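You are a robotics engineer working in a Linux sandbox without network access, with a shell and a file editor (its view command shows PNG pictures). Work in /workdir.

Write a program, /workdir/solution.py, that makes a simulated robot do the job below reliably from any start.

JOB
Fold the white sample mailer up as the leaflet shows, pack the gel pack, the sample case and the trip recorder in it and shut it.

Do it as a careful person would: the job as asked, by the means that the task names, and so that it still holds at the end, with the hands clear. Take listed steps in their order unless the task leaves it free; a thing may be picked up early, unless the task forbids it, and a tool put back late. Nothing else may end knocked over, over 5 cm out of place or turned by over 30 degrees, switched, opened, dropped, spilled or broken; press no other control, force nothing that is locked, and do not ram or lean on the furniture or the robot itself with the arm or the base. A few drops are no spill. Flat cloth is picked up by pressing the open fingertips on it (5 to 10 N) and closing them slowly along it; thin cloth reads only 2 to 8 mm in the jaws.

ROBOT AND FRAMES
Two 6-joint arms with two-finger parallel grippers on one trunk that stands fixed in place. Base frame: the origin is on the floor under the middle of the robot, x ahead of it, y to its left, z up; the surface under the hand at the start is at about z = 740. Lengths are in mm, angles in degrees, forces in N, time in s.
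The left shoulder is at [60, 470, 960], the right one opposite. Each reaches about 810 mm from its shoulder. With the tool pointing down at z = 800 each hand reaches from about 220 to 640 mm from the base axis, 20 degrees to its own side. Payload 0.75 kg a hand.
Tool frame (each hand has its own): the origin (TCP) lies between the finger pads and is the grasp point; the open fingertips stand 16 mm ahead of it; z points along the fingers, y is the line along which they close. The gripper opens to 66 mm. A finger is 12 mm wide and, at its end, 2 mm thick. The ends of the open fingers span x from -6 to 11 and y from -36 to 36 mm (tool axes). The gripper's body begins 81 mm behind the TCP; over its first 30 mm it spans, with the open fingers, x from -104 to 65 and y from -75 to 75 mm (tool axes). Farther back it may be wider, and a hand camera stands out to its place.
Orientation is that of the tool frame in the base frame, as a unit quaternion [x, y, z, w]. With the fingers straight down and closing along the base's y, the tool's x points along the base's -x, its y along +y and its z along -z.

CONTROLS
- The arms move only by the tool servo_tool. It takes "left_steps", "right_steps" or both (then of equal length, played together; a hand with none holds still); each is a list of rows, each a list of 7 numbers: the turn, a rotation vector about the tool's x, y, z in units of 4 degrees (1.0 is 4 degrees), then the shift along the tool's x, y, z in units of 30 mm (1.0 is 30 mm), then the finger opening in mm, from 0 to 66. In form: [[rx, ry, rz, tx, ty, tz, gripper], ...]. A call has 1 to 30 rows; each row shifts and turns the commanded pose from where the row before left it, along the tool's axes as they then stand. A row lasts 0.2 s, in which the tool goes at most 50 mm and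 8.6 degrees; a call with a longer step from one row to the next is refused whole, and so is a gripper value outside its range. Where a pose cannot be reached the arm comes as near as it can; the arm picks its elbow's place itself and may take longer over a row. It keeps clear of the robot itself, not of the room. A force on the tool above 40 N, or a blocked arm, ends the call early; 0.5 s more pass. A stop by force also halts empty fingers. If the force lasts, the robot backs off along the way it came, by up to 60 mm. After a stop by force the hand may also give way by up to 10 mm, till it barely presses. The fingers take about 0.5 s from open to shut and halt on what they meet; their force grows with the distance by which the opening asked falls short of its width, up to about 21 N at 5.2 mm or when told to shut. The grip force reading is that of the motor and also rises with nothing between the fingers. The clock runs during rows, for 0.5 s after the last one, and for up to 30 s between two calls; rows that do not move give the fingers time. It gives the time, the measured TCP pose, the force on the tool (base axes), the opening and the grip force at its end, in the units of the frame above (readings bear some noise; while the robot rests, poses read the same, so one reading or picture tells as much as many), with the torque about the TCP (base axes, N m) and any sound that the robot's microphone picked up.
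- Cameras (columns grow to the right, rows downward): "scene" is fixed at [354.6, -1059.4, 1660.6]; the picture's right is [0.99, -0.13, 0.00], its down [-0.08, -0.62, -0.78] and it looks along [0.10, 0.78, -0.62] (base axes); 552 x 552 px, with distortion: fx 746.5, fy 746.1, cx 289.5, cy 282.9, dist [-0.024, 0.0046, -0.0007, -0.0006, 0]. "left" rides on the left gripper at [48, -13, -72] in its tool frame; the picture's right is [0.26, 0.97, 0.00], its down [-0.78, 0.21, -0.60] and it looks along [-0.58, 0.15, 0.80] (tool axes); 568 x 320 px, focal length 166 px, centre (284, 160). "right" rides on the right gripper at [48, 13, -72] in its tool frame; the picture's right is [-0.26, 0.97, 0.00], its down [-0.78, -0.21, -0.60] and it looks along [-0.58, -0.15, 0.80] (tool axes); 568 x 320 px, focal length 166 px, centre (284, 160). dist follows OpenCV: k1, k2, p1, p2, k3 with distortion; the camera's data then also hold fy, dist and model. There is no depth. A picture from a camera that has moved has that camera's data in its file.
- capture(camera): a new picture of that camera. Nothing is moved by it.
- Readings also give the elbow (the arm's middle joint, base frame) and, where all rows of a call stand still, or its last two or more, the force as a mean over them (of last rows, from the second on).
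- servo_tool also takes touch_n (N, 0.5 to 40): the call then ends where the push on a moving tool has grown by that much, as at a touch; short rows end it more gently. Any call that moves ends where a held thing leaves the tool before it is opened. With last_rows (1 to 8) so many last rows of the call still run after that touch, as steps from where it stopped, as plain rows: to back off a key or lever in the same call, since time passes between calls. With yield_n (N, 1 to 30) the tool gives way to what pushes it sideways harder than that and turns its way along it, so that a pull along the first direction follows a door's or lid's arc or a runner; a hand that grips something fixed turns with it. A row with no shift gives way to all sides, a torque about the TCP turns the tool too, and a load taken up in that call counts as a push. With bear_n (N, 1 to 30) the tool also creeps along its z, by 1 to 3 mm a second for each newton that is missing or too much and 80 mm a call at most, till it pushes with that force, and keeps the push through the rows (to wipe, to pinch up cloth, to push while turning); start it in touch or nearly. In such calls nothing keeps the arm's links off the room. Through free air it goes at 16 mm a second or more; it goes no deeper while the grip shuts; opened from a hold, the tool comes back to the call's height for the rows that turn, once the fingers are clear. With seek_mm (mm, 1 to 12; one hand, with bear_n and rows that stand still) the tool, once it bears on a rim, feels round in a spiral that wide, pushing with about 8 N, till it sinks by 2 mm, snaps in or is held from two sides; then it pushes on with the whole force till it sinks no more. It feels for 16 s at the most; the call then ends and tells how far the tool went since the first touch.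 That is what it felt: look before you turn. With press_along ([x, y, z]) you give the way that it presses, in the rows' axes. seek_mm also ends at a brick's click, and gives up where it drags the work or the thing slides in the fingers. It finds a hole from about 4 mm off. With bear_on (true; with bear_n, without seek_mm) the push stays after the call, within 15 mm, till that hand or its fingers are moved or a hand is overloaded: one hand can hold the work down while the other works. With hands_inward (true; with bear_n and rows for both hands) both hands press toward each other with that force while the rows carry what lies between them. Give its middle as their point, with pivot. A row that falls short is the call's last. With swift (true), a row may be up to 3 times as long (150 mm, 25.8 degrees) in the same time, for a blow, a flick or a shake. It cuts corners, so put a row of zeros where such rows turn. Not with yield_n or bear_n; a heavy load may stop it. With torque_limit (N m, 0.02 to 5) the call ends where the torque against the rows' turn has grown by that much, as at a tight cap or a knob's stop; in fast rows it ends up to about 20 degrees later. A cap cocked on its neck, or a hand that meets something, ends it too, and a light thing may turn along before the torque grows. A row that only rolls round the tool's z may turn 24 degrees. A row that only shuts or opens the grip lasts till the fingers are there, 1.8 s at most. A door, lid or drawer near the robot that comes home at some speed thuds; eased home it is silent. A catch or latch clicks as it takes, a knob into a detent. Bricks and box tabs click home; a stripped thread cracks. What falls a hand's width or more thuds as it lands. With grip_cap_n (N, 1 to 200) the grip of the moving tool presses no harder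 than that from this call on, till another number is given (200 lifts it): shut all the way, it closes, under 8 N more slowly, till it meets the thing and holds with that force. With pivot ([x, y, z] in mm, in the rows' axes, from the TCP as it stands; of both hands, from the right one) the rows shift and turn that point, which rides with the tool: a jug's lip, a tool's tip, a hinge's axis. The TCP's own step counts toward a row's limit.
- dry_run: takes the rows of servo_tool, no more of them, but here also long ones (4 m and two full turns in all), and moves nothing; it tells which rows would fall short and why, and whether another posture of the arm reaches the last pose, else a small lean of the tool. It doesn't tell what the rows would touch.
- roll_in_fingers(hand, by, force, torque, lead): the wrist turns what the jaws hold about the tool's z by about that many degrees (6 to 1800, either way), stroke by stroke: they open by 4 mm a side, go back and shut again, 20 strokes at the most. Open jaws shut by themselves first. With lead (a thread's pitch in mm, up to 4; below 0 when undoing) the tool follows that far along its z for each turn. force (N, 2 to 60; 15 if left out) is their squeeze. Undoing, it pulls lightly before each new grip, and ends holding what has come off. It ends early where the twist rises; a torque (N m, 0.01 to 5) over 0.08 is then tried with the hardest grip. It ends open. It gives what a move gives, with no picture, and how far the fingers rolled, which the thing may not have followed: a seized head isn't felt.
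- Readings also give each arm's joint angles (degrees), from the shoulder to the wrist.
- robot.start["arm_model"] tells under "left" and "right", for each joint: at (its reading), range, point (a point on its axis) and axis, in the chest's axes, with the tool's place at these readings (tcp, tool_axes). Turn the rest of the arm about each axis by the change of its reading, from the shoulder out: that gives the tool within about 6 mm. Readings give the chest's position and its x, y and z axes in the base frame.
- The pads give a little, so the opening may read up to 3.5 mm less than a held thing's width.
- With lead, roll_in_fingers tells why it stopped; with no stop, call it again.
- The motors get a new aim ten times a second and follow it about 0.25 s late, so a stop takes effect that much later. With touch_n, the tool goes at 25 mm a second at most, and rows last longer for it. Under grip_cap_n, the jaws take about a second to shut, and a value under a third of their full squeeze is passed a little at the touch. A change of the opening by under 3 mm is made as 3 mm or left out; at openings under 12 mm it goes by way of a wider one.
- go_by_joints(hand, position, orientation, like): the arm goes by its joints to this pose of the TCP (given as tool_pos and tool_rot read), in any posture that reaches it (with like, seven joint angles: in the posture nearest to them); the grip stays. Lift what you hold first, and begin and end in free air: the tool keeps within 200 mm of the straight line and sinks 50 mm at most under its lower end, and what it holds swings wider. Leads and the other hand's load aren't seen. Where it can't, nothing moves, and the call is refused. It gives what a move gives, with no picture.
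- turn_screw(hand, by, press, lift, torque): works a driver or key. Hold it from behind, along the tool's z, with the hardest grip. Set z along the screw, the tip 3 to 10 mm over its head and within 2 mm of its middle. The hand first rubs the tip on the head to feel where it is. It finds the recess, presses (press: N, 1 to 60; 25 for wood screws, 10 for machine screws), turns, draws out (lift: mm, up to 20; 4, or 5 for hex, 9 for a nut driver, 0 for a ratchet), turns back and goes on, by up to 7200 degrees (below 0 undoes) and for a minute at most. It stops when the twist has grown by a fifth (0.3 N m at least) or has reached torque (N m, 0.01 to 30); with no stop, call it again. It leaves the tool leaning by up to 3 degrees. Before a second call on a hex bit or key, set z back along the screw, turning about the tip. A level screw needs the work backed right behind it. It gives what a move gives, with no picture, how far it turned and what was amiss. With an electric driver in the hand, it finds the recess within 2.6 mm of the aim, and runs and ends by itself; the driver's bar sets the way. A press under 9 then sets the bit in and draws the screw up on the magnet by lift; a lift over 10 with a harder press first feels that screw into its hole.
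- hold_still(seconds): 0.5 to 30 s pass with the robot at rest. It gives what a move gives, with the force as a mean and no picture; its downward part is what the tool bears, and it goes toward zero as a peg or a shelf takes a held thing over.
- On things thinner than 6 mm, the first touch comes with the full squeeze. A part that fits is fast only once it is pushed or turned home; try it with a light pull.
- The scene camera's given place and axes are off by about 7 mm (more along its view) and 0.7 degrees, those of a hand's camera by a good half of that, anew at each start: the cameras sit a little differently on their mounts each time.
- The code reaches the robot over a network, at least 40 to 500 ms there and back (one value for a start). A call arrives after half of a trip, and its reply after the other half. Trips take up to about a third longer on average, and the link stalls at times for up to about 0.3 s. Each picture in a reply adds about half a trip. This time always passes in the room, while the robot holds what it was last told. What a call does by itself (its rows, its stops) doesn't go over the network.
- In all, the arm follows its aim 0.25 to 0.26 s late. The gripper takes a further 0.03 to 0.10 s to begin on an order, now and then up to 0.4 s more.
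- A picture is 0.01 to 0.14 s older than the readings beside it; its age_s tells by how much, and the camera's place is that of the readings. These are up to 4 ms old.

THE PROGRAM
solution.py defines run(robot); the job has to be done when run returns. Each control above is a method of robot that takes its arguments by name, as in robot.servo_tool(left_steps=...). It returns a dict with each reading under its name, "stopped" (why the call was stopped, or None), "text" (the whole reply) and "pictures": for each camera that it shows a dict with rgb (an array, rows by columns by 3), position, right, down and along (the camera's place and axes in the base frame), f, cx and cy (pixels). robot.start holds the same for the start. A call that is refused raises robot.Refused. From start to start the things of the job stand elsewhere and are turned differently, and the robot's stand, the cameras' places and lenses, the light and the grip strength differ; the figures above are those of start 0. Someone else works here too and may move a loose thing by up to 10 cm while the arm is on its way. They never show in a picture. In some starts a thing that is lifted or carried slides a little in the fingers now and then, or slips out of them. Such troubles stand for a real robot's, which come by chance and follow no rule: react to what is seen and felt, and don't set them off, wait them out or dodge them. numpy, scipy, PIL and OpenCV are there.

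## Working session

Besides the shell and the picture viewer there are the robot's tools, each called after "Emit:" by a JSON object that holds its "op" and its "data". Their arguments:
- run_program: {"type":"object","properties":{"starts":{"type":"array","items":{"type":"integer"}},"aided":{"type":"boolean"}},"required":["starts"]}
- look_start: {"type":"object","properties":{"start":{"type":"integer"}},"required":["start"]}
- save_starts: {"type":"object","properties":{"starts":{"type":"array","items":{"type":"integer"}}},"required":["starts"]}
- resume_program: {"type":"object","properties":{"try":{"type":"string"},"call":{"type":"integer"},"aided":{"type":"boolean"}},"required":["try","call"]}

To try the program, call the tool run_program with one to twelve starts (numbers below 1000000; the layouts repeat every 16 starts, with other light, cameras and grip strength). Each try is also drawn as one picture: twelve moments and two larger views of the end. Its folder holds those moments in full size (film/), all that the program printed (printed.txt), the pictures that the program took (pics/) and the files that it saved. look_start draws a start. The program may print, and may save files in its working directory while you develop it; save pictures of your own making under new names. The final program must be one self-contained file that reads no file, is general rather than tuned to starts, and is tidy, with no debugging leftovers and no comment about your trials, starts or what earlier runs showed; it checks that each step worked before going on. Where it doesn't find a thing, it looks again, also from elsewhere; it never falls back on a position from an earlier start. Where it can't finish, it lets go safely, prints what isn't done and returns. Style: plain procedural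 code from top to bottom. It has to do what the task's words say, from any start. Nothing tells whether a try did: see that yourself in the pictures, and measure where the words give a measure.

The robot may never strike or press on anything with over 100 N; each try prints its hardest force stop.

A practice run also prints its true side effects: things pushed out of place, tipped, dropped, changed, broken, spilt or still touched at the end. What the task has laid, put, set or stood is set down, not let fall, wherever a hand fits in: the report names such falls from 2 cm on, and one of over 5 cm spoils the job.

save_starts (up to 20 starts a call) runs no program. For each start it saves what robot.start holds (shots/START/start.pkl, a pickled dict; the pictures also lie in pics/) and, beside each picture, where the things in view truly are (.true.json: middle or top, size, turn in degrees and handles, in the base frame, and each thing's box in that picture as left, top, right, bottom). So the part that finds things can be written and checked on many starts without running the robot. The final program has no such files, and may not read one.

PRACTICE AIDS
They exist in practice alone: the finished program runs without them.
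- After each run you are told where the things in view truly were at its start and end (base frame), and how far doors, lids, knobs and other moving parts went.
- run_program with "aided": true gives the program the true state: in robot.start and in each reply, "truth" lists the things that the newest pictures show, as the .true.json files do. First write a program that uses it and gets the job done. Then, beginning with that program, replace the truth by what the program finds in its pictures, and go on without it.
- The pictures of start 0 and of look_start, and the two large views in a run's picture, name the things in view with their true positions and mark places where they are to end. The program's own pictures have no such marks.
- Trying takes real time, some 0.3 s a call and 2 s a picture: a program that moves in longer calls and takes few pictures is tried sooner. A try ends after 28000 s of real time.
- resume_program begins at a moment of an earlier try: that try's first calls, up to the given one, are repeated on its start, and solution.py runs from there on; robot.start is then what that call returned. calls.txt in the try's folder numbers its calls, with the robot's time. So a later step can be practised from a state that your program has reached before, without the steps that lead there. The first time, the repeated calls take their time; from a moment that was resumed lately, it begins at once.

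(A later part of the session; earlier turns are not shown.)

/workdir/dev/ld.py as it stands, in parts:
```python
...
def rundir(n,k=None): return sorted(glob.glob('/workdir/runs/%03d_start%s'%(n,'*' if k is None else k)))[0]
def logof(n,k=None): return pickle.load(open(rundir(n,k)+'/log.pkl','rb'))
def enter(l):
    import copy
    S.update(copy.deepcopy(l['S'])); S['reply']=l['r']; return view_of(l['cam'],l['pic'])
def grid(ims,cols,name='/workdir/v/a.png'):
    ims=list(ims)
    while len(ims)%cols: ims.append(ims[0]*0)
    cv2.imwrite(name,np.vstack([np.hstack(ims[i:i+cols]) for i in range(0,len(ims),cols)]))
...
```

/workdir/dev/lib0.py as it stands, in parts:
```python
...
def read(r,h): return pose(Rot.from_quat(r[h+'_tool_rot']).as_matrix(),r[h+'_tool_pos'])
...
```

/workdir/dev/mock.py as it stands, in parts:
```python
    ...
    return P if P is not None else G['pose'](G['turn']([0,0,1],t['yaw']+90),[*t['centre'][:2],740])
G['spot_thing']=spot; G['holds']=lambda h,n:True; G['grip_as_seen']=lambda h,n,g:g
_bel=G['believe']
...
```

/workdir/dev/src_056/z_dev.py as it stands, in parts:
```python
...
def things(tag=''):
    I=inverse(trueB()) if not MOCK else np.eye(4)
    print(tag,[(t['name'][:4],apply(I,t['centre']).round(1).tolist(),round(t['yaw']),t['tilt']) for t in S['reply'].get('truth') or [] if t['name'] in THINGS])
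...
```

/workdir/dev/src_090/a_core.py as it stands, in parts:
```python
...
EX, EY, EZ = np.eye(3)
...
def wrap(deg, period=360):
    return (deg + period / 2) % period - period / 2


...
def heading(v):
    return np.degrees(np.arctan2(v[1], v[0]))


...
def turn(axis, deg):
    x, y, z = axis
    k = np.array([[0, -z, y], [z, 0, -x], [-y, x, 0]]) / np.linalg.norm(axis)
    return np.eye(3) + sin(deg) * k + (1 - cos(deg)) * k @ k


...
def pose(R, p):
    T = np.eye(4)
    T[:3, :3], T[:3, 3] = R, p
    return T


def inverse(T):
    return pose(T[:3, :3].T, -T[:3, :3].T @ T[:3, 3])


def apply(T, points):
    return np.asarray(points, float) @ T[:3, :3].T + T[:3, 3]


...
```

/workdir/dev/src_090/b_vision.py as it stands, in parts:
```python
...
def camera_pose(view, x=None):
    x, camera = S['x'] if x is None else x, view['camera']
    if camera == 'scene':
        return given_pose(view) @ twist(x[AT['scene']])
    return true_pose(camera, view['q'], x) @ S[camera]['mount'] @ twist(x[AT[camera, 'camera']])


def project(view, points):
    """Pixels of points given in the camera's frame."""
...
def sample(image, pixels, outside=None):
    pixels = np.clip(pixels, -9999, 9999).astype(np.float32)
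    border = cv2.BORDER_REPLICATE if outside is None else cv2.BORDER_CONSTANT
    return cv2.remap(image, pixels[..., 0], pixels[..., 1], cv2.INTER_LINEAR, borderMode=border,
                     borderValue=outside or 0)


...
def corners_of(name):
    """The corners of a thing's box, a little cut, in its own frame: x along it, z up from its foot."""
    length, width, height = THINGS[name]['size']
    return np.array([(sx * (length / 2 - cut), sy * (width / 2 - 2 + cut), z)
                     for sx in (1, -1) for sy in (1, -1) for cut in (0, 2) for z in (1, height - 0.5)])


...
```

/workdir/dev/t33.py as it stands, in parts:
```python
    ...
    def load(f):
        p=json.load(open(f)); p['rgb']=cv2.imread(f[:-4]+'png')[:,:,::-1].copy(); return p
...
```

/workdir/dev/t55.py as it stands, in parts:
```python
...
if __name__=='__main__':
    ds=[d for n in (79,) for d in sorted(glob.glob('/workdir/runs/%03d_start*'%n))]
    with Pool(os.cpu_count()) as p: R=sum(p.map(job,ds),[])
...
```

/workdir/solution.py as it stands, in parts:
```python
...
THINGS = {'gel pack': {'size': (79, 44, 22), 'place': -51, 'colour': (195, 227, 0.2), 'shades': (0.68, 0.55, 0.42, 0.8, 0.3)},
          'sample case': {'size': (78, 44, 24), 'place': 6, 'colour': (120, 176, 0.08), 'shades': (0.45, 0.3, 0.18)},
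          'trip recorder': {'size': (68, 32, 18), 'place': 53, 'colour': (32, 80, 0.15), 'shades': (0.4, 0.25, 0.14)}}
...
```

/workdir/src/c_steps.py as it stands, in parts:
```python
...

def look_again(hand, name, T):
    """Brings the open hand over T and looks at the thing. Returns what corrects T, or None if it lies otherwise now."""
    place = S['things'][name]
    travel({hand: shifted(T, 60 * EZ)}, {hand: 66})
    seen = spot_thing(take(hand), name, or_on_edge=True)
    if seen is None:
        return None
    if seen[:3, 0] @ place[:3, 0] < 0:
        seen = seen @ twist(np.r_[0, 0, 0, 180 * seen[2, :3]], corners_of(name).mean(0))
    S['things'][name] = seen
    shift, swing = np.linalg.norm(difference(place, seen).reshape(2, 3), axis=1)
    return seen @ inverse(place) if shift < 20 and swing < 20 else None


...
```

Emit:
{"op": "run_program", "data": {"starts": [159,171,172,173,174,175,176,177], "aided": true}}

```text
start 159: the program ran to its end; ended at 270 s after 112 calls; force stops 0; side effects: none; picture: runs/091_start159/film.png
truly, at the start (base frame, mm): white sample mailer middle [441.0, -52.0, 741.0], turned 22.0 degrees; gel pack middle [472.0, 283.0, 751.0], turned -106.0 degrees; white sample mailer inside top [440.0, -51.0, 743.0], turned 22.0 degrees; sample case middle [694.0, -389.0, 752.0], turned -169.0 degrees; trip recorder middle [268.0, -271.0, 749.0], turned 52.0 degrees; white sample mailer lid middle [385.0, 88.0, 741.0], turned to -0.0 degrees (shut 90.0, open 0.0); white sample mailer left lid wing middle [289.0, 53.0, 741.0], turned to 0.0 degrees (shut 90.0, open 0.0); white sample mailer lid flap middle [360.0, 152.0, 741.0], turned to 0.0 degrees (shut 90.0, open 0.0); white sample mailer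 back wall middle [412.0, 20.0, 741.0], turned to -0.0 degrees (shut 90.0, open 0.0); white sample mailer left back ear middle [307.0, -22.0, 741.0], turned to 0.0 degrees (shut 90.0, open 0.0); white sample mailer right lid wing middle [480.0, 128.0, 741.0], turned to 0.0 degrees (shut 90.0, open 0.0); white sample mailer inner wall middle [488.0, -171.0, 741.0], turned to 0.0 degrees (shut 90.0, open 0.0); white sample mailer left front ear middle [366.0, -169.0, 741.0], turned to -0.0 degrees (shut 90.0, open 0.0); white sample mailer right back ear middle [517.0, 61.0, 741.0], turned to 0.0 degrees (shut 90.0, open 0.0); white sample mailer left side middle [336.0, -94.0, 741.0], turned to 0.0 degrees (shut 90.0, open 0.0); white sample mailer wall top middle [479.0, -148.0, 741.0], turned to -0.0 degrees (shut 90.0, open 0.0)
truly, at the end (base frame, mm): white sample mailer middle [441.0, -52.0, 741.0], turned 22.0 degrees; gel pack middle [480.0, 437.0, 751.0], turned 0.0 degrees; white sample mailer inside top [440.0, -51.0, 743.0], turned 22.0 degrees; sample case middle [574.0, -446.0, 752.0], turned 180.0 degrees; trip recorder middle [379.0, -447.0, 749.0], turned 179.0 degrees; white sample mailer left front ear middle [366.0, -169.0, 741.0], turned to -0.0 degrees (shut 90.0, open 0.0); white sample mailer inner wall middle [488.0, -171.0, 741.0], turned to 0.0 degrees (shut 90.0, open 0.0); white sample mailer wall top middle [479.0, -148.0, 741.0], turned to -0.0 degrees (shut 90.0, open 0.0); white sample mailer left side middle [336.0, -94.0, 741.0], turned to 0.0 degrees (shut 90.0, open 0.0); white sample mailer front wall middle [470.0, -125.0, 741.0], turned to -0.0 degrees (shut 90.0, open 0.0); white sample mailer left back ear middle [307.0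, -22.0, 741.0], turned to 0.0 degrees (shut 90.0, open 0.0); white sample mailer lid flap middle [360.0, 152.0, 741.0], turned to 0.0 degrees (shut 90.0, open 0.0); white sample mailer right front ear middle [576.0, -86.0, 741.0], turned to -0.0 degrees (shut 90.0, open 0.0); white sample mailer back wall middle [412.0, 20.0, 741.0], turned to -0.0 degrees (shut 90.0, open 0.0); white sample mailer right side middle [546.0, -11.0, 741.0], turned to 0.0 degrees (shut 90.0, open 0.0); white sample mailer left lid wing middle [289.0, 53.0, 741.0], turned to 0.0 degrees (shut 90.0, open 0.0)
truly, parts that move: white sample mailer lid turns from 90 (shut) to 0 (open) degrees: -0 at the start, -0 to -0 on the way, -0 at the end; white sample mailer left lid wing turns from 90 (shut) to 0 (open) degrees: 0 at the start, 0 to 0 on the way, 0 at the end; white sample mailer lid flap turns from 90 (shut) to 0 (open) degrees: 0 at the start, 0 to 0 on the way, 0 at the end; white sample mailer back wall turns from 90 (shut) to 0 (open) degrees: -0 at the start, -0 to -0 on the way, -0 at the end; white sample mailer left back ear turns from 90 (shut) to 0 (open) degrees: 0 at the start, 0 to 0 on the way, 0 at the end; white sample mailer right lid wing turns from 90 (shut) to 0 (open) degrees: 0 at the start, 0 to 0 on the way, 0 at the end; white sample mailer inner wall turns from 90 (shut) to 0 (open) degrees: 0 at the start, 0 to 0 on the way, 0 at the end; white sample mailer left front ear turns from 90 (shut) to 0 (open) degrees: -0 at the start, -0 to -0 on the way, -0 at the end
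EXC Trouble('the trip recorder is not to be seen') [('steps', 2126), ('clear_table', 1893), ('set_aside', 1865), ('find_thing', 1727)]
cal:19

start 171: the program ran to its end; ended at 232 s after 95 calls; force stops 0; side effects: none; picture: runs/091_start171/film.png
truly, at the start (base frame, mm): white sample mailer middle [428.0, 15.0, 741.0], turned -10.0 degrees; gel pack middle [493.0, 303.0, 751.0], turned 84.0 degrees; white sample mailer inside top [429.0, 17.0, 743.0], turned -10.0 degrees; sample case middle [618.0, -248.0, 752.0], turned -77.0 degrees; trip recorder middle [455.0, -215.0, 749.0], turned -50.0 degrees; white sample mailer left lid wing middle [353.0, 184.0, 741.0], turned to 0.0 degrees (shut 90.0, open 0.0); white sample mailer lid middle [453.0, 164.0, 741.0], turned to -0.0 degrees (shut 90.0, open 0.0); white sample mailer left back ear middle [330.0, 110.0, 741.0], turned to 0.0 degrees (shut 90.0, open 0.0); white sample mailer back wall middle [441.0, 92.0, 741.0], turned to -0.0 degrees (shut 90.0, open 0.0); white sample mailer lid flap middle [465.0, 232.0, 741.0], turned to 0.0 degrees (shut 90.0, open 0.0); white sample mailer left side middle [317.0, 34.0, 741.0], turned to 0.0 degrees (shut 90.0, open 0.0); white sample mailer right lid wing middle [555.0, 150.0, 741.0], turned to 0.0 degrees (shut 90.0, open 0.0); white sample mailer right back ear middle [552.0, 73.0, 741.0], turned to 0.0 degrees (shut 90.0, open 0.0); white sample mailer inner wall middle [407.0, -111.0, 741.0], turned to 0.0 degrees (shut 90.0, open 0.0); white sample mailer left front ear middle [304.0, -45.0, 741.0], turned to -0.0 degrees (shut 90.0, open 0.0); white sample mailer front wall middle [415.0, -62.0, 741.0], turned to -0.0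 degrees (shut 90.0, open 0.0)
truly, at the end (base frame, mm): white sample mailer middle [428.0, 15.0, 741.0], turned -10.0 degrees; gel pack middle [480.0, 448.0, 751.0], turned 180.0 degrees; white sample mailer inside top [429.0, 17.0, 743.0], turned -10.0 degrees; sample case middle [580.0, -438.0, 752.0], turned 0.0 degrees; trip recorder middle [484.0, -439.0, 749.0], turned 0.0 degrees; white sample mailer left lid wing middle [353.0, 184.0, 741.0], turned to 0.0 degrees (shut 90.0, open 0.0); white sample mailer lid flap middle [465.0, 232.0, 741.0], turned to 0.0 degrees (shut 90.0, open 0.0); white sample mailer lid middle [453.0, 164.0, 741.0], turned to -0.0 degrees (shut 90.0, open 0.0); white sample mailer left back ear middle [330.0, 110.0, 741.0], turned to 0.0 degrees (shut 90.0, open 0.0); white sample mailer back wall middle [441.0, 92.0, 741.0], turned to -0.0 degrees (shut 90.0, open 0.0); white sample mailer right lid wing middle [555.0, 150.0, 741.0], turned to 0.0 degrees (shut 90.0, open 0.0); white sample mailer left side middle [317.0, 34.0, 741.0], turned to 0.0 degrees (shut 90.0, open 0.0); white sample mailer inner wall middle [407.0, -111.0, 741.0], turned to 0.0 degrees (shut 90.0, open 0.0); white sample mailer right back ear middle [552.0, 73.0, 741.0], turned to 0.0 degrees (shut 90.0, open 0.0); white sample mailer wall top middle [411.0, -87.0, 741.0], turned to -0.0 degrees (shut 90.0, open 0.0); white sample mailer right front ear middle [526.0, -83.0, 741.0], turned to -0.0 degrees (shut 90.0, open 0.0)
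truly, parts that move: white sample mailer left lid wing turns from 90 (shut) to 0 (open) degrees: 0 at the start, 0 to 0 on the way, 0 at the end; white sample mailer lid turns from 90 (shut) to 0 (open) degrees: -0 at the start, -0 to -0 on the way, -0 at the end; white sample mailer left back ear turns from 90 (shut) to 0 (open) degrees: 0 at the start, 0 to 0 on the way, 0 at the end; white sample mailer back wall turns from 90 (shut) to 0 (open) degrees: -0 at the start, -0 to -0 on the way, -0 at the end; white sample mailer lid flap turns from 90 (shut) to 0 (open) degrees: 0 at the start, 0 to 0 on the way, 0 at the end; white sample mailer left side turns from 90 (shut) to 0 (open) degrees: 0 at the start, 0 to 0 on the way, 0 at the end; white sample mailer right lid wing turns from 90 (shut) to 0 (open) degrees: 0 at the start, 0 to 0 on the way, 0 at the end; white sample mailer right back ear turns from 90 (shut) to 0 (open) degrees: 0 at the start, 0 to 0 on the way, 0 at the end
cal:19 clear:70

start 172: the program ran to its end; ended at 247 s after 96 calls; force stops 0; side effects: none; picture: runs/091_start172/film.png
truly, at the start (base frame, mm): white sample mailer middle [429.0, 19.0, 741.0], turned 108.0 degrees; gel pack middle [340.0, 306.0, 751.0], turned 76.0 degrees; white sample mailer inside top [427.0, 19.0, 743.0], turned 108.0 degrees; sample case middle [416.0, -293.0, 752.0], turned -110.0 degrees; trip recorder middle [593.0, -223.0, 749.0], turned 85.0 degrees; white sample mailer right back ear middle [320.0, 102.0, 741.0], turned to 0.0 degrees (shut 90.0, open 0.0); white sample mailer right side middle [393.0, 127.0, 741.0], turned to 0.0 degrees (shut 90.0, open 0.0); white sample mailer right lid wing middle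 [251.0, 69.0, 741.0], turned to 0.0 degrees (shut 90.0, open 0.0); white sample mailer left lid wing middle [314.0, -126.0, 741.0], turned to 0.0 degrees (shut 90.0, open 0.0); white sample mailer back wall middle [354.0, -5.0, 741.0], turned to -0.0 degrees (shut 90.0, open 0.0); white sample mailer right front ear middle [470.0, 151.0, 741.0], turned to -0.0 degrees (shut 90.0, open 0.0); white sample mailer left back ear middle [390.0, -112.0, 741.0], turned to 0.0 degrees (shut 90.0, open 0.0); white sample mailer lid middle [285.0, -28.0, 741.0], turned to -0.0 degrees (shut 90.0, open 0.0); white sample mailer lid flap middle [220.0, -49.0, 741.0], turned to 0.0 degrees (shut 90.0, open 0.0); white sample mailer front wall middle [503.0, 43.0, 741.0], turned to -0.0 degrees (shut 90.0, open 0.0); white sample mailer left side middle [464.0, -89.0, 741.0], turned to 0.0 degrees (shut 90.0, open 0.0)
truly, at the end (base frame, mm): white sample mailer middle [429.0, 19.0, 741.0], turned 108.0 degrees; gel pack middle [379.0, 446.0, 751.0], turned -179.0 degrees; white sample mailer inside top [427.0, 19.0, 743.0], turned 108.0 degrees; sample case middle [384.0, -443.0, 752.0], turned 0.0 degrees; trip recorder middle [578.0, -444.0, 749.0], turned 0.0 degrees; white sample mailer right side middle [393.0, 127.0, 741.0], turned to 0.0 degrees (shut 90.0, open 0.0); white sample mailer right front ear middle [470.0, 151.0, 741.0], turned to -0.0 degrees (shut 90.0, open 0.0); white sample mailer right back ear middle [320.0, 102.0, 741.0], turned to 0.0 degrees (shut 90.0, open 0.0); white sample mailer right lid wing middle [251.0, 69.0, 741.0], turned to 0.0 degrees (shut 90.0, open 0.0); white sample mailer front wall middle [503.0, 43.0, 741.0], turned to -0.0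 degrees (shut 90.0, open 0.0); white sample mailer back wall middle [354.0, -5.0, 741.0], turned to -0.0 degrees (shut 90.0, open 0.0); white sample mailer wall top middle [527.0, 51.0, 741.0], turned to -0.0 degrees (shut 90.0, open 0.0); white sample mailer inner wall middle [550.0, 59.0, 741.0], turned to 0.0 degrees (shut 90.0, open 0.0); white sample mailer lid middle [285.0, -28.0, 741.0], turned to -0.0 degrees (shut 90.0, open 0.0); white sample mailer left side middle [464.0, -89.0, 741.0], turned to 0.0 degrees (shut 90.0, open 0.0); white sample mailer left back ear middle [390.0, -112.0, 741.0], turned to 0.0 degrees (shut 90.0, open 0.0)
truly, parts that move: white sample mailer right back ear turns from 90 (shut) to 0 (open) degrees: 0 at the start, 0 to 0 on the way, 0 at the end; white sample mailer right side turns from 90 (shut) to 0 (open) degrees: 0 at the start, 0 to 0 on the way, 0 at the end; white sample mailer right lid wing turns from 90 (shut) to 0 (open) degrees: 0 at the start, 0 to 0 on the way, 0 at the end; white sample mailer left lid wing turns from 90 (shut) to 0 (open) degrees: 0 at the start, 0 to 0 on the way, 0 at the end; white sample mailer back wall turns from 90 (shut) to 0 (open) degrees: -0 at the start, -0 to -0 on the way, -0 at the end; white sample mailer right front ear turns from 90 (shut) to 0 (open) degrees: -0 at the start, -0 to -0 on the way, -0 at the end; white sample mailer left back ear turns from 90 (shut) to 0 (open) degrees: 0 at the start, 0 to 0 on the way, 0 at the end; white sample mailer lid turns from 90 (shut) to 0 (open) degrees: -0 at the start, -0 to -0 on the way, -0 at the end
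cal:19 clear:71

start 173: the program ran to its end; ended at 224 s after 98 calls; force stops 0; side effects: none; picture: runs/091_start173/film.png
truly, at the start (base frame, mm): white sample mailer middle [453.0, 56.0, 741.0], turned -169.0 degrees; gel pack middle [295.0, 309.0, 751.0], turned -47.0 degrees; white sample mailer inside top [453.0, 54.0, 743.0], turned -169.0 degrees; sample case middle [570.0, -323.0, 752.0], turned -99.0 degrees; trip recorder middle [516.0, -217.0, 749.0], turned 116.0 degrees; white sample mailer right front ear middle [326.0, 112.0, 741.0], turned to -0.0 degrees (shut 90.0, open 0.0); white sample mailer right lid wing middle [382.0, -115.0, 741.0], turned to 0.0 degrees (shut 90.0, open 0.0); white sample mailer wall top middle [432.0, 157.0, 741.0], turned to -0.0 degrees (shut 90.0, open 0.0); white sample mailer inner wall middle [428.0, 181.0, 741.0], turned to 0.0 degrees (shut 90.0, open 0.0); white sample mailer front wall middle [437.0, 132.0, 741.0], turned to -0.0 degrees (shut 90.0, open 0.0); white sample mailer right side middle [342.0, 33.0, 741.0], turned to 0.0 degrees (shut 90.0, open 0.0); white sample mailer lid flap middle [496.0, -160.0, 741.0], turned to 0.0 degrees (shut 90.0, open 0.0); white sample mailer lid middle [482.0, -93.0, 741.0], turned to -0.0 degrees (shut 90.0, open 0.0); white sample mailer right back ear middle [357.0, -43.0, 741.0], turned to 0.0 degrees (shut 90.0, open 0.0); white sample mailer back wall middle [468.0, -21.0, 741.0], turned to -0.0 degrees (shut 90.0, open 0.0); white sample mailer left front ear middle [548.0, 156.0, 741.0], turned to -0.0 degrees (shut 90.0, open 0.0)
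truly, at the end (base frame, mm): white sample mailer middle [453.0, 56.0, 741.0], turned -169.0 degrees; gel pack middle [383.0, 439.0, 751.0], turned 0.0 degrees; white sample mailer inside top [453.0, 54.0, 743.0], turned -169.0 degrees; sample case middle [577.0, -444.0, 752.0], turned 0.0 degrees; trip recorder middle [482.0, -447.0, 749.0], turned 180.0 degrees; white sample mailer inner wall middle [428.0, 181.0, 741.0], turned to 0.0 degrees (shut 90.0, open 0.0); white sample mailer wall top middle [432.0, 157.0, 741.0], turned to -0.0 degrees (shut 90.0, open 0.0); white sample mailer right front ear middle [326.0, 112.0, 741.0], turned to -0.0 degrees (shut 90.0, open 0.0); white sample mailer front wall middle [437.0, 132.0, 741.0], turned to -0.0 degrees (shut 90.0, open 0.0); white sample mailer left front ear middle [548.0, 156.0, 741.0], turned to -0.0 degrees (shut 90.0, open 0.0); white sample mailer lid flap middle [496.0, -160.0, 741.0], turned to 0.0 degrees (shut 90.0, open 0.0); white sample mailer right side middle [342.0, 33.0, 741.0], turned to 0.0 degrees (shut 90.0, open 0.0); white sample mailer right lid wing middle [382.0, -115.0, 741.0], turned to 0.0 degrees (shut 90.0, open 0.0); white sample mailer left side middle [564.0, 78.0, 741.0], turned to 0.0 degrees (shut 90.0, open 0.0); white sample mailer lid middle [482.0, -93.0, 741.0], turned to -0.0 degrees (shut 90.0, open 0.0); white sample mailer right back ear middle [357.0, -43.0, 741.0], turned to 0.0 degrees (shut 90.0, open 0.0)
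truly, parts that move: white sample mailer right front ear turns from 90 (shut) to 0 (open) degrees: -0 at the start, -0 to -0 on the way, -0 at the end; white sample mailer right lid wing turns from 90 (shut) to 0 (open) degrees: 0 at the start, 0 to 0 on the way, 0 at the end; white sample mailer wall top turns from 90 (shut) to 0 (open) degrees: -0 at the start, -0 to -0 on the way, -0 at the end; white sample mailer inner wall turns from 90 (shut) to 0 (open) degrees: 0 at the start, 0 to 0 on the way, 0 at the end; white sample mailer front wall turns from 90 (shut) to 0 (open) degrees: -0 at the start, -0 to -0 on the way, -0 at the end; white sample mailer right side turns from 90 (shut) to 0 (open) degrees: 0 at the start, 0 to 0 on the way, 0 at the end; white sample mailer lid flap turns from 90 (shut) to 0 (open) degrees: 0 at the start, 0 to 0 on the way, 0 at the end; white sample mailer lid turns from 90 (shut) to 0 (open) degrees: -0 at the start, -0 to -0 on the way, -0 at the end
cal:19 clear:73

start 174: the program ran to its end; ended at 261 s after 105 calls; force stops 0; side effects: none; picture: runs/091_start174/film.png
truly, at the start (base frame, mm): white sample mailer middle [475.0, -53.0, 741.0], turned 122.0 degrees; gel pack middle [673.0, 328.0, 751.0], turned 135.0 degrees; white sample mailer inside top [473.0, -54.0, 743.0], turned 122.0 degrees; sample case middle [417.0, -357.0, 752.0], turned -85.0 degrees; trip recorder middle [660.0, -179.0, 749.0], turned -41.0 degrees; white sample mailer right side middle [414.0, 42.0, 741.0], turned to 0.0 degrees (shut 90.0, open 0.0); white sample mailer right back ear middle [349.0, 1.0, 741.0], turned to 0.0 degrees (shut 90.0, open 0.0); white sample mailer left lid wing middle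 [400.0, -222.0, 741.0], turned to 0.0 degrees (shut 90.0, open 0.0); white sample mailer lid flap middle [289.0, -171.0, 741.0], turned to 0.0 degrees (shut 90.0, open 0.0); white sample mailer right front ear middle [482.0, 85.0, 741.0], turned to -0.0 degrees (shut 90.0, open 0.0); white sample mailer lid middle [347.0, -134.0, 741.0], turned to -0.0 degrees (shut 90.0, open 0.0); white sample mailer right lid wing middle [290.0, -49.0, 741.0], turned to 0.0 degrees (shut 90.0, open 0.0); white sample mailer left back ear middle [469.0, -190.0, 741.0], turned to 0.0 degrees (shut 90.0, open 0.0); white sample mailer back wall middle [409.0, -95.0, 741.0], turned to -0.0 degrees (shut 90.0, open 0.0); white sample mailer front wall middle [541.0, -11.0, 741.0], turned to -0.0 degrees (shut 90.0, open 0.0); white sample mailer left side middle [535.0, -149.0, 741.0], turned to 0.0 degrees (shut 90.0, open 0.0)
truly, at the end (base frame, mm): white sample mailer middle [475.0, -53.0, 741.0], turned 122.0 degrees; gel pack middle [580.0, 445.0, 751.0], turned 178.0 degrees; white sample mailer inside top [473.0, -54.0, 743.0], turned 122.0 degrees; sample case middle [384.0, -444.0, 752.0], turned 0.0 degrees; trip recorder middle [580.0, -442.0, 749.0], turned 0.0 degrees; white sample mailer left back ear middle [469.0, -190.0, 741.0], turned to 0.0 degrees (shut 90.0, open 0.0); white sample mailer left lid wing middle [400.0, -222.0, 741.0], turned to 0.0 degrees (shut 90.0, open 0.0); white sample mailer right front ear middle [482.0, 85.0, 741.0], turned to -0.0 degrees (shut 90.0, open 0.0); white sample mailer left side middle [535.0, -149.0, 741.0], turned to 0.0 degrees (shut 90.0, open 0.0); white sample mailer right side middle [414.0, 42.0, 741.0], turned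 to 0.0 degrees (shut 90.0, open 0.0); white sample mailer right back ear middle [349.0, 1.0, 741.0], turned to 0.0 degrees (shut 90.0, open 0.0); white sample mailer left front ear middle [603.0, -106.0, 741.0], turned to -0.0 degrees (shut 90.0, open 0.0); white sample mailer lid middle [347.0, -134.0, 741.0], turned to -0.0 degrees (shut 90.0, open 0.0); white sample mailer back wall middle [409.0, -95.0, 741.0], turned to -0.0 degrees (shut 90.0, open 0.0); white sample mailer lid flap middle [289.0, -171.0, 741.0], turned to 0.0 degrees (shut 90.0, open 0.0); white sample mailer right lid wing middle [290.0, -49.0, 741.0], turned to 0.0 degrees (shut 90.0, open 0.0)
truly, parts that move: white sample mailer right side turns from 90 (shut) to 0 (open) degrees: 0 at the start, 0 to 0 on the way, 0 at the end; white sample mailer right back ear turns from 90 (shut) to 0 (open) degrees: 0 at the start, 0 to 0 on the way, 0 at the end; white sample mailer left lid wing turns from 90 (shut) to 0 (open) degrees: 0 at the start, 0 to 0 on the way, 0 at the end; white sample mailer lid flap turns from 90 (shut) to 0 (open) degrees: 0 at the start, 0 to 0 on the way, 0 at the end; white sample mailer right front ear turns from 90 (shut) to 0 (open) degrees: -0 at the start, -0 to -0 on the way, -0 at the end; white sample mailer lid turns from 90 (shut) to 0 (open) degrees: -0 at the start, -0 to -0 on the way, -0 at the end; white sample mailer right lid wing turns from 90 (shut) to 0 (open) degrees: 0 at the start, 0 to 0 on the way, 0 at the end; white sample mailer left back ear turns from 90 (shut) to 0 (open) degrees: 0 at the start, 0 to 0 on the way, 0 at the end
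cal:19 clear:80

start 175: the program ran to its end; ended at 266 s after 107 calls; force stops 0; side effects: none; picture: runs/091_start175/film.png
truly, at the start (base frame, mm): white sample mailer middle [441.0, -52.0, 741.0], turned 22.0 degrees; gel pack middle [472.0, 283.0, 751.0], turned -106.0 degrees; white sample mailer inside top [440.0, -51.0, 743.0], turned 22.0 degrees; sample case middle [694.0, -389.0, 752.0], turned -169.0 degrees; trip recorder middle [268.0, -271.0, 749.0], turned 52.0 degrees; white sample mailer left front ear middle [366.0, -169.0, 741.0], turned to -0.0 degrees (shut 90.0, open 0.0); white sample mailer inner wall middle [488.0, -171.0, 741.0], turned to 0.0 degrees (shut 90.0, open 0.0); white sample mailer left lid wing middle [289.0, 53.0, 741.0], turned to 0.0 degrees (shut 90.0, open 0.0); white sample mailer wall top middle [479.0, -148.0, 741.0], turned to -0.0 degrees (shut 90.0, open 0.0); white sample mailer lid middle [385.0, 88.0, 741.0], turned to -0.0 degrees (shut 90.0, open 0.0); white sample mailer back wall middle [412.0, 20.0, 741.0], turned to -0.0 degrees (shut 90.0, open 0.0); white sample mailer left back ear middle [307.0, -22.0, 741.0], turned to 0.0 degrees (shut 90.0, open 0.0); white sample mailer front wall middle [470.0, -125.0, 741.0], turned to -0.0 degrees (shut 90.0, open 0.0); white sample mailer lid flap middle [360.0, 152.0, 741.0], turned to 0.0 degrees (shut 90.0, open 0.0); white sample mailer left side middle [336.0, -94.0, 741.0], turned to 0.0 degrees (shut 90.0, open 0.0); white sample mailer right lid wing middle [480.0, 128.0, 741.0], turned to 0.0 degrees (shut 90.0, open 0.0)
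truly, at the end (base frame, mm): white sample mailer middle [441.0, -52.0, 741.0], turned 22.0 degrees; gel pack middle [478.0, 442.0, 751.0], turned 0.0 degrees; white sample mailer inside top [440.0, -51.0, 743.0], turned 22.0 degrees; sample case middle [577.0, -443.0, 752.0], turned -180.0 degrees; trip recorder middle [383.0, -443.0, 749.0], turned 0.0 degrees; white sample mailer lid flap middle [360.0, 152.0, 741.0], turned to 0.0 degrees (shut 90.0, open 0.0); white sample mailer lid middle [385.0, 88.0, 741.0], turned to -0.0 degrees (shut 90.0, open 0.0); white sample mailer right lid wing middle [480.0, 128.0, 741.0], turned to 0.0 degrees (shut 90.0, open 0.0); white sample mailer left front ear middle [366.0, -169.0, 741.0], turned to -0.0 degrees (shut 90.0, open 0.0); white sample mailer left lid wing middle [289.0, 53.0, 741.0], turned to 0.0 degrees (shut 90.0, open 0.0); white sample mailer inner wall middle [488.0, -171.0, 741.0], turned to 0.0 degrees (shut 90.0, open 0.0); white sample mailer wall top middle [479.0, -148.0, 741.0], turned to -0.0 degrees (shut 90.0, open 0.0); white sample mailer back wall middle [412.0, 20.0, 741.0], turned to -0.0 degrees (shut 90.0, open 0.0); white sample mailer right back ear middle [517.0, 61.0, 741.0], turned to 0.0 degrees (shut 90.0, open 0.0); white sample mailer front wall middle [470.0, -125.0, 741.0], turned to -0.0 degrees (shut 90.0, open 0.0); white sample mailer left side middle [336.0, -94.0, 741.0], turned to 0.0 degrees (shut 90.0, open 0.0)
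truly, parts that move: white sample mailer left front ear turns from 90 (shut) to 0 (open) degrees: -0 at the start, -0 to -0 on the way, -0 at the end; white sample mailer inner wall turns from 90 (shut) to 0 (open) degrees: 0 at the start, 0 to 0 on the way, 0 at the end; white sample mailer left lid wing turns from 90 (shut) to 0 (open) degrees: 0 at the start, 0 to 0 on the way, 0 at the end; white sample mailer wall top turns from 90 (shut) to 0 (open) degrees: -0 at the start, -0 to -0 on the way, -0 at the end; white sample mailer lid turns from 90 (shut) to 0 (open) degrees: -0 at the start, -0 to -0 on the way, -0 at the end; white sample mailer back wall turns from 90 (shut) to 0 (open) degrees: -0 at the start, -0 to -0 on the way, -0 at the end; white sample mailer left back ear turns from 90 (shut) to 0 (open) degrees: 0 at the start, 0 to 0 on the way, 0 at the end; white sample mailer front wall turns from 90 (shut) to 0 (open) degrees: -0 at the start, -0 to -0 on the way, -0 at the end
cal:19 clear:82

start 176: the program ran to its end; ended at 233 s after 104 calls; force stops 0; side effects: none; picture: runs/091_start176/film.png
truly, at the start (base frame, mm): white sample mailer middle [473.0, -108.0, 741.0], turned 6.0 degrees; gel pack middle [532.0, 361.0, 751.0], turned 54.0 degrees; white sample mailer inside top [473.0, -106.0, 743.0], turned 6.0 degrees; sample case middle [680.0, -340.0, 752.0], turned 163.0 degrees; trip recorder middle [451.0, -367.0, 749.0], turned -35.0 degrees; white sample mailer left lid wing middle [355.0, 34.0, 741.0], turned to 0.0 degrees (shut 90.0, open 0.0); white sample mailer left back ear middle [353.0, -42.0, 741.0], turned to 0.0 degrees (shut 90.0, open 0.0); white sample mailer lid middle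 [457.0, 43.0, 741.0], turned to -0.0 degrees (shut 90.0, open 0.0); white sample mailer lid flap middle [450.0, 111.0, 741.0], turned to 0.0 degrees (shut 90.0, open 0.0); white sample mailer back wall middle [465.0, -30.0, 741.0], turned to -0.0 degrees (shut 90.0, open 0.0); white sample mailer left side middle [361.0, -120.0, 741.0], turned to 0.0 degrees (shut 90.0, open 0.0); white sample mailer right lid wing middle [559.0, 56.0, 741.0], turned to 0.0 degrees (shut 90.0, open 0.0); white sample mailer inner wall middle [487.0, -234.0, 741.0], turned to 0.0 degrees (shut 90.0, open 0.0); white sample mailer right back ear middle [577.0, -19.0, 741.0], turned to 0.0 degrees (shut 90.0, open 0.0); white sample mailer wall top middle [484.0, -210.0, 741.0], turned to -0.0 degrees (shut 90.0, open 0.0); white sample mailer left front ear middle [370.0, -199.0, 741.0], turned to -0.0 degrees (shut 90.0, open 0.0)
truly, at the end (base frame, mm): white sample mailer middle [473.0, -108.0, 741.0], turned 6.0 degrees; gel pack middle [487.0, 443.0, 751.0], turned -1.0 degrees; white sample mailer inside top [473.0, -106.0, 743.0], turned 6.0 degrees; sample case middle [578.0, -450.0, 752.0], turned 179.0 degrees; trip recorder middle [482.0, -449.0, 749.0], turned -1.0 degrees; white sample mailer inner wall middle [487.0, -234.0, 741.0], turned to 0.0 degrees (shut 90.0, open 0.0); white sample mailer wall top middle [484.0, -210.0, 741.0], turned to -0.0 degrees (shut 90.0, open 0.0); white sample mailer lid flap middle [450.0, 111.0, 741.0], turned to 0.0 degrees (shut 90.0, open 0.0); white sample mailer front wall middle [482.0, -185.0, 741.0], turned to -0.0 degrees (shut 90.0, open 0.0); white sample mailer left front ear middle [370.0, -199.0, 741.0], turned to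 -0.0 degrees (shut 90.0, open 0.0); white sample mailer left lid wing middle [355.0, 34.0, 741.0], turned to 0.0 degrees (shut 90.0, open 0.0); white sample mailer right front ear middle [594.0, -176.0, 741.0], turned to -0.0 degrees (shut 90.0, open 0.0); white sample mailer lid middle [457.0, 43.0, 741.0], turned to -0.0 degrees (shut 90.0, open 0.0); white sample mailer left side middle [361.0, -120.0, 741.0], turned to 0.0 degrees (shut 90.0, open 0.0); white sample mailer right lid wing middle [559.0, 56.0, 741.0], turned to 0.0 degrees (shut 90.0, open 0.0); white sample mailer left back ear middle [353.0, -42.0, 741.0], turned to 0.0 degrees (shut 90.0, open 0.0)
truly, parts that move: white sample mailer left lid wing turns from 90 (shut) to 0 (open) degrees: 0 at the start, 0 to 0 on the way, 0 at the end; white sample mailer left back ear turns from 90 (shut) to 0 (open) degrees: 0 at the start, 0 to 0 on the way, 0 at the end; white sample mailer lid turns from 90 (shut) to 0 (open) degrees: -0 at the start, -0 to -0 on the way, -0 at the end; white sample mailer lid flap turns from 90 (shut) to 0 (open) degrees: 0 at the start, 0 to 0 on the way, 0 at the end; white sample mailer back wall turns from 90 (shut) to 0 (open) degrees: -0 at the start, -0 to -0 on the way, -0 at the end; white sample mailer left side turns from 90 (shut) to 0 (open) degrees: 0 at the start, 0 to 0 on the way, 0 at the end; white sample mailer right lid wing turns from 90 (shut) to 0 (open) degrees: 0 at the start, 0 to 0 on the way, 0 at the end; white sample mailer inner wall turns from 90 (shut) to 0 (open) degrees: 0 at the start, 0 to 0 on the way, 0 at the end
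cal:19 clear:79

start 177: the program ran to its end; ended at 254 s after 103 calls; force stops 0; side effects: none; picture: runs/091_start177/film.png
truly, at the start (base frame, mm): white sample mailer middle [312.0, -12.0, 741.0], turned -83.0 degrees; gel pack middle [385.0, 304.0, 751.0], turned 99.0 degrees; white sample mailer inside top [313.0, -11.0, 743.0], turned -83.0 degrees; sample case middle [434.0, -217.0, 752.0], turned 81.0 degrees; trip recorder middle [324.0, -229.0, 749.0], turned -121.0 degrees; white sample mailer left side middle [298.0, 101.0, 741.0], turned to 0.0 degrees (shut 90.0, open 0.0); white sample mailer left front ear middle [218.0, 91.0, 741.0], turned to -0.0 degrees (shut 90.0, open 0.0); white sample mailer right side middle [326.0, -124.0, 741.0], turned to 0.0 degrees (shut 90.0, open 0.0); white sample mailer right back ear middle [402.0, -114.0, 741.0], turned to 0.0 degrees (shut 90.0, open 0.0); white sample mailer left back ear middle [375.0, 110.0, 741.0], turned to 0.0 degrees (shut 90.0, open 0.0); white sample mailer front wall middle [234.0, -21.0, 741.0], turned to -0.0 degrees (shut 90.0, open 0.0); white sample mailer right front ear middle [246.0, -134.0, 741.0], turned to -0.0 degrees (shut 90.0, open 0.0); white sample mailer wall top middle [209.0, -24.0, 741.0], turned to -0.0 degrees (shut 90.0, open 0.0); white sample mailer inner wall middle [185.0, -27.0, 741.0], turned to -0.0 degrees (shut 90.0, open 0.0); white sample mailer back wall middle [389.0, -2.0, 741.0], turned to -0.0 degrees (shut 90.0, open 0.0); white sample mailer right lid wing middle [477.0, -95.0, 741.0], turned to 0.0 degrees (shut 90.0, open 0.0)
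truly, at the end (base frame, mm): white sample mailer middle [312.0, -12.0, 741.0], turned -83.0 degrees; gel pack middle [378.0, 446.0, 751.0], turned -180.0 degrees; white sample mailer inside top [313.0, -11.0, 743.0], turned -83.0 degrees; sample case middle [479.0, -440.0, 752.0], turned 0.0 degrees; trip recorder middle [378.0, -441.0, 749.0], turned 180.0 degrees; white sample mailer left back ear middle [375.0, 110.0, 741.0], turned to 0.0 degrees (shut 90.0, open 0.0); white sample mailer left side middle [298.0, 101.0, 741.0], turned to 0.0 degrees (shut 90.0, open 0.0); white sample mailer left lid wing middle [452.0, 109.0, 741.0], turned to 0.0 degrees (shut 90.0, open 0.0); white sample mailer left front ear middle [218.0, 91.0, 741.0], turned to -0.0 degrees (shut 90.0, open 0.0); white sample mailer right side middle [326.0, -124.0, 741.0], turned to 0.0 degrees (shut 90.0, open 0.0); white sample mailer right front ear middle [246.0, -134.0, 741.0], turned to -0.0 degrees (shut 90.0, open 0.0); white sample mailer right back ear middle [402.0, -114.0, 741.0], turned to 0.0 degrees (shut 90.0, open 0.0); white sample mailer back wall middle [389.0, -2.0, 741.0], turned to -0.0 degrees (shut 90.0, open 0.0); white sample mailer lid middle [462.0, 7.0, 741.0], turned to -0.0 degrees (shut 90.0, open 0.0); white sample mailer right lid wing middle [477.0, -95.0, 741.0], turned to 0.0 degrees (shut 90.0, open 0.0); white sample mailer front wall middle [234.0, -21.0, 741.0], turned to -0.0 degrees (shut 90.0, open 0.0)
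truly, parts that move: white sample mailer left side turns from 90 (shut) to 0 (open) degrees: 0 at the start, 0 to 0 on the way, 0 at the end; white sample mailer left front ear turns from 90 (shut) to 0 (open) degrees: -0 at the start, -0 to -0 on the way, -0 at the end; white sample mailer right side turns from 90 (shut) to 0 (open) degrees: 0 at the start, 0 to 0 on the way, 0 at the end; white sample mailer right back ear turns from 90 (shut) to 0 (open) degrees: 0 at the start, 0 to 0 on the way, 0 at the end; white sample mailer left back ear turns from 90 (shut) to 0 (open) degrees: 0 at the start, 0 to 0 on the way, 0 at the end; white sample mailer front wall turns from 90 (shut) to 0 (open) degrees: -0 at the start, -0 to -0 on the way, -0 at the end; white sample mailer right front ear turns from 90 (shut) to 0 (open) degrees: -0 at the start, -0 to -0 on the way, -0 at the end; white sample mailer wall top turns from 90 (shut) to 0 (open) degrees: -0 at the start, -0 to -0 on the way, -0 at the end
cal:19 clear:78
```

```bash
cd /workdir && cp dev/final_090.py solution.py && grep -h "spot" runs/091_start159/dbg.txt | head -40 | cut -c1-140; for k in 171 172 173 174 175 176 177; do echo $k $(grep "spot" runs/091_start$k/dbg.txt | tail -12 | grep -o "q[0-9.]*" | tr '\n' ' '); done
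python3 - <<'EOF'
exec(open('/workdir/dev/ld.py').read())
L=logof(91,159); l=L[-25]; print(l['tag'],[t for t in l['truth'] if t['name'] in THINGS])
EOF
```

```text
20 spot scene gel pack q0.51 both 0.51 0.00 None ([472.0, 283.0, 751.0], -16.0, 0)
20 spot scene sample case q1.00 both 1.00 0.00 (array([ 694.9, -385.4]), 101, '') ([694.0, -389.0, 752.0], -79.0, 0)
20 spot scene trip recorder q1.00 both 1.00 0.00 (array([ 269.3, -267.6]), 142, '') ([268.0, -271.0, 749.0], 142.0, 0)
22 spot left gel pack q1.00 both 1.00 0.00 (array([477.9, 284.9]), -13, '') ([472.0, 283.0, 751.0], -16.0, 0)
25 spot right sample case q1.00 both 1.00 0.00 (array([ 699.3, -385.6]), 102, '') ([694.0, -389.0, 752.0], -79.0, 0)
27 spot right sample case q0.99 both 0.99 0.42 (array([ 697.4, -386.3]), 100, '') ([694.0, -389.0, 752.0], -79.0, 0)
33 spot right sample case q0.97 both 0.97 0.00 (array([ 620. , -382.3]), 107, '') ([616.0, -386.0, 752.0], -77.0, 0)
35 spot right sample case q1.00 both 1.00 0.14 (array([ 618.2, -383.8]), 103, '') ([616.0, -386.0, 752.0], -77.0, 0)
47 spot right sample case q0.98 both 0.98 0.00 (array([ 579.1, -443.6]), 93, '') ([574.0, -446.0, 752.0], 270.0, 0)
50 spot left gel pack q0.97 both 0.97 0.00 (array([476.9, 285.5]), -16, '') ([472.0, 283.0, 751.0], -16.0, 0)
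52 spot left gel pack q0.99 both 0.99 0.16 (array([475. , 284.7]), -15, '') ([472.0, 283.0, 751.0], -16.0, 0)
64 spot left gel pack q1.00 both 1.00 0.00 (array([483.5, 441.8]), 91, '') ([480.0, 437.0, 751.0], 90.0, 0)
67 spot right trip recorder q0.95 both 0.95 0.00 (array([ 268.5, -268.2]), -37, '') ([268.0, -271.0, 749.0], 142.0, 0)
69 spot right trip recorder q0.96 both 0.96 0.26 (array([ 269.3, -267. ]), -38, '') ([268.0, -271.0, 749.0], 142.0, 0)
81 spot right trip recorder q0.67 both 0.67 0.00 None ([379.0, -447.0, 749.0], 269.0, 0)
83 spot right trip recorder q0.64 both 0.64 0.00 None ([379.0, -447.0, 749.0], 269.0, 0)
85 spot right trip recorder q0.54 both 0.54 0.00 None ([379.0, -447.0, 749.0], 269.0, 0)
87 spot right trip recorder q0.48 both 0.48 0.00 None ([379.0, -447.0, 749.0], 269.0, 0)
90 spot right trip recorder q0.41 both 0.41 0.00 None ([379.0, -447.0, 749.0], 269.0, 0)
93 spot right trip recorder q0.09 both 0.09 0.00 None ([379.0, -447.0, 749.0], 269.0, 0)
95 spot right trip recorder q0.00 both 0.00 0.00 None ([379.0, -447.0, 749.0], 269.0, 0)
97 spot right trip recorder q0.00 both 0.00 0.00 None ([379.0, -447.0, 749.0], 269.0, 0)
100 spot left trip recorder q0.00 both 0.00 0.00 None ([379.0, -447.0, 749.0], 269.0, 0)
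102 spot left trip recorder q0.47 both 0.47 0.00 None ([379.0, -447.0, 749.0], 269.0, 0)
105 spot left trip recorder q0.00 both 0.00 0.00 None ([379.0, -447.0, 749.0], 269.0, 0)
108 spot left trip recorder q0.00 both 0.00 0.00 None ([379.0, -447.0, 749.0], 269.0, 0)
110 spot left trip recorder q0.00 both 0.00 0.00 None ([379.0, -447.0, 749.0], 269.0, 0)
112 spot left trip recorder q0.00 both 0.00 0.00 None ([379.0, -447.0, 749.0], 269.0, 0)
171 q1.00 q1.00 q0.96 q1.00 q1.00 q1.00 q0.98 q1.00 q0.95 q0.91 q0.99 q0.99
172 q0.98 q0.98 q0.88 q0.93 q1.00 q1.00 q1.00 q1.00 q0.92 q1.00 q1.00 q0.99
173 q0.98 q0.86 q0.94 q0.96 q1.00 q1.00 q1.00 q1.00 q1.00 q1.00 q0.99 q0.98
174 q0.98 q0.95 q0.93 q0.77 q1.00 q1.00 q0.94 q1.00 q0.97 q1.00 q0.99 q0.99
175 q0.97 q1.00 q1.00 q1.00 q1.00 q1.00 q1.00 q1.00 q0.97 q0.97 q1.00 q0.98
176 q0.99 q0.98 q0.99 q1.00 q1.00 q1.00 q1.00 q1.00 q0.96 q1.00 q1.00 q0.97
177 q0.98 q0.99 q0.98 q0.92 q1.00 q1.00 q1.00 q1.00 q0.90 q0.94 q0.91 q0.97
look_at<find_thing<set_aside [{'name': 'gel pack', 'centre': [472.0, 283.0, 751.0], 'size': [44.0, 83.0, 22.0], 'yaw': -106.0, 'tilt': 0, 'foot_top_z': [740.0, 762.0]}, {'name': 'sample case', 'centre': [616.0, -386.0, 752.0], 'size': [44.0, 78.0, 24.0], 'yaw': -167.0, 'tilt': 0, 'foot_top_z': [740.0, 764.0]}, {'name': 'trip recorder', 'centre': [268.0, -271.0, 749.0], 'size': [32.0, 68.0, 18.0], 'yaw': 52.0, 'tilt': 0, 'foot_top_z': [740.0, 758.0]}]
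```

```bash
cd /workdir && cat > dev/t62.py <<'EOF'
# builds a compact set of views of the things, with their true places
exec(open('/workdir/dev/ld.py').read())
out=[]
for n in (58,61,66,70,78,79,86,91):
  for d in sorted(glob.glob('/workdir/runs/%03d_start*'%n)):
    try: L=pickle.load(open(d+'/log.pkl','rb'))
    except Exception as e: print(d,e); continue
    k=0
    for l in L:
        if not l['truth'] or not any(w in l['tag'] for w in('look_at','pick','look_again','pack','clear_table','find_thing')) or 'grip_as_seen' in l['tag'] or 'survey' in l['tag']: continue
        try: v=enter(l)
        except Exception as e: print(d,repr(e)); break
        C=camera_pose(v); T={}
        for t in l['truth']:
            if t['name'] in THINGS and t['tilt']<3 and t['foot_top_z'][0]<745:
                P=pose(turn(EZ,t['yaw']+90),[*t['centre'][:2],740]); pts=apply(inverse(C)@P,corners_of(t['name']))
                px=project(v,pts); free=(sample(v['robot'],px[None],1)[0]<.3)&(pts[:,2]>20)
                T[t['name']]=(P,free.mean(),np.sqrt(cv2.contourArea(cv2.convexHull(np.clip(px,-2000,2000).astype(np.float32)))))
        w={key:v[key] for key in ('f','fy','cx','cy','dist','camera') if key in v}
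        w.update(png=cv2.imencode('.png',v['rgb'])[1],rob=cv2.imencode('.png',v['robot'].astype(np.uint8))[1],pose=C,truth=T,tag=l['tag'],id=(d[14:],l['n']),all={t['name']:t for t in l['truth'] if t['name'] in THINGS})
        out.append(w); k+=1
print(len(out))
pickle.dump(out,open('/workdir/dev/things.pkl','wb'))
EOF
time python3 dev/t62.py; ls -la dev/things.pkl
```

```text
1436
-rw-r--r-- 1 agent agent 384719610 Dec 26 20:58 dev/things.pkl
real	0m41.394s
user	0m38.549s
sys	0m2.584s
```

```bash
cd /workdir && cat > dev/t63.py <<'EOF'
# scores spot_thing on the set of views
exec(open('/workdir/dev/ld.py').read())
import sys
from multiprocessing import Pool
cv2.setNumThreads(1)
def camera_pose(view,x=None): return view['pose']
D=pickle.load(open('/workdir/dev/things.pkl','rb'))
def full_view(w): return dict(w,rgb=cv2.imdecode(w['png'],1),robot=cv2.imdecode(w['rob'],0).astype(np.float32))
def job(a):
    i,name=a; v=full_view(D[i]); P=_spot(v,name); t=v['truth'].get(name)
    e=None
    if P is not None and t is not None: d=inverse(t[0])@P; e=(d[0,3],d[1,3],wrap(heading(d[:3,0]),180))
    return (i,name,v['res'],P is not None,e,t and t[1],t and t[2])
if __name__=='__main__':
    if len(sys.argv)>2:
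        old=pickle.load(open('/workdir/dev/sc_base.pkl','rb')); jobs=[r[:2] for r in old if eval(sys.argv[2])]
    else: jobs=[(i,n) for i,w in enumerate(D) for n in THINGS]
    t0=time.time()
    with Pool(2) as p: R=p.map(job,jobs,20)
    print(len(R),time.time()-t0)
    pickle.dump(R,open('/workdir/dev/sc_%s.pkl'%sys.argv[1],'wb'))
EOF
time timeout 570 python3 dev/t63.py base
```

```text
4308 357.986456155777
real	5m59.323s
user	11m45.468s
sys	0m1.284s
```

```bash
cd /workdir && cat > dev/t64.py <<'EOF'
import pickle,sys,numpy as np
R=pickle.load(open('/workdir/dev/sc_%s.pkl'%sys.argv[1],'rb'))
if len(sys.argv)>2:
    keep={r[:2] for r in pickle.load(open('/workdir/dev/sc_%s.pkl'%sys.argv[2],'rb'))}; R=[r for r in R if r[:2] in keep]
for name in ('gel pack','sample case','trip recorder'):
    A=[r for r in R if r[1]==name]
    for lo,hi in ((10,25),(25,45),(45,999)):
        V=[r for r in A if r[5] and r[5]>.9 and lo<r[6]<=hi]
        if not V: continue
        q=np.array([r[2] for r in V]); E=np.array([r[4] for r in V if r[4]]).reshape(-1,3); n=np.hypot(E[:,0],E[:,1])
        print('%-14s size %3d-%3d n %4d missed %3d  q<.8 %3d q<.9 %3d | err med %.1f >8: %d >15: %d  yaw med %.1f >6: %d >12: %d'%(name,lo,hi,len(V),sum(not r[3] for r in V),(q<.8).sum(),(q<.9).sum(),np.median(n),(n>8).sum(),(n>15).sum(),np.median(abs(E[:,2])),(abs(E[:,2])>6).sum(),(abs(E[:,2])>12).sum()))
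    V=[r for r in A if not(r[5] and r[5]>.9 and r[6]>10)]
    print('   others',len(V),'found',sum(r[3] for r in V),'without truth',sum(r[3] and r[4] is None for r in V),'wrong',sum(bool(r[4]) and (np.hypot(*r[4][:2])>15 or abs(r[4][2])>12) for r in V))
EOF
python3 dev/t64.py base
cat > dev/t65.py <<'EOF'
exec(open('/workdir/dev/t63.py').read().split("if __name__")[0])
R=pickle.load(open('/workdir/dev/sc_%s.pkl'%sys.argv[1],'rb'))
V=[r for r in R if eval(sys.argv[2])]
print(len(V)); ims=[]
for r in V[::max(1,-(-len(V)//48))]:
    v=full_view(D[r[0]]); t=v['all'].get(r[1]); c=project(v,apply(inverse(v['pose']),t['centre'])) if t else np.array([284,160]); s=int(max(r[6] or 60,20)*1.2)
    im=cv2.getRectSubPix(v['rgb'][:,:,::-1].copy(),(2*s,2*s),(float(c[0]),float(c[1]))); im=cv2.resize(im,(140,140),interpolation=cv2.INTER_CUBIC)
    cv2.putText(im,'%d %s %.2f'%(r[0],v['camera'][0],r[2]),(2,12),0,.4,(0,0,255),1); ims.append(im)
grid(ims,8)
EOF
python3 dev/t65.py base "r[5] and r[5]>.9 and r[6]>10 and not r[3]"
```

```text
gel pack       size  10- 25 n   70 missed  31  q<.8  31 q<.9  31 | err med 10.1 >8: 24 >15: 8  yaw med 3.5 >6: 12 >12: 9
gel pack       size  25- 45 n  157 missed   7  q<.8   7 q<.9  12 | err med 3.8 >8: 8 >15: 0  yaw med 1.3 >6: 4 >12: 0
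gel pack       size  45-999 n  221 missed   1  q<.8   3 q<.9  20 | err med 4.1 >8: 13 >15: 1  yaw med 0.9 >6: 0 >12: 0
   others 988 found 245 without truth 0 wrong 41
sample case    size  10- 25 n   95 missed  41  q<.8  46 q<.9  54 | err med 4.0 >8: 11 >15: 1  yaw med 3.0 >6: 13 >12: 7
sample case    size  25- 45 n  135 missed   4  q<.8   4 q<.9   7 | err med 3.6 >8: 12 >15: 3  yaw med 1.1 >6: 3 >12: 0
sample case    size  45-999 n  311 missed   3  q<.8   3 q<.9   3 | err med 3.8 >8: 26 >15: 0  yaw med 0.6 >6: 0 >12: 0
   others 895 found 187 without truth 0 wrong 9
trip recorder  size  10- 25 n  148 missed  37  q<.8  39 q<.9  55 | err med 5.2 >8: 30 >15: 1  yaw med 1.9 >6: 10 >12: 1
trip recorder  size  25- 45 n  302 missed  14  q<.8  17 q<.9  26 | err med 3.8 >8: 23 >15: 0  yaw med 1.4 >6: 5 >12: 1
trip recorder  size  45-999 n  155 missed   0  q<.8   1 q<.9   2 | err med 3.7 >8: 9 >15: 0  yaw med 0.5 >6: 1 >12: 0
   others 831 found 141 without truth 7 wrong 19
138
```

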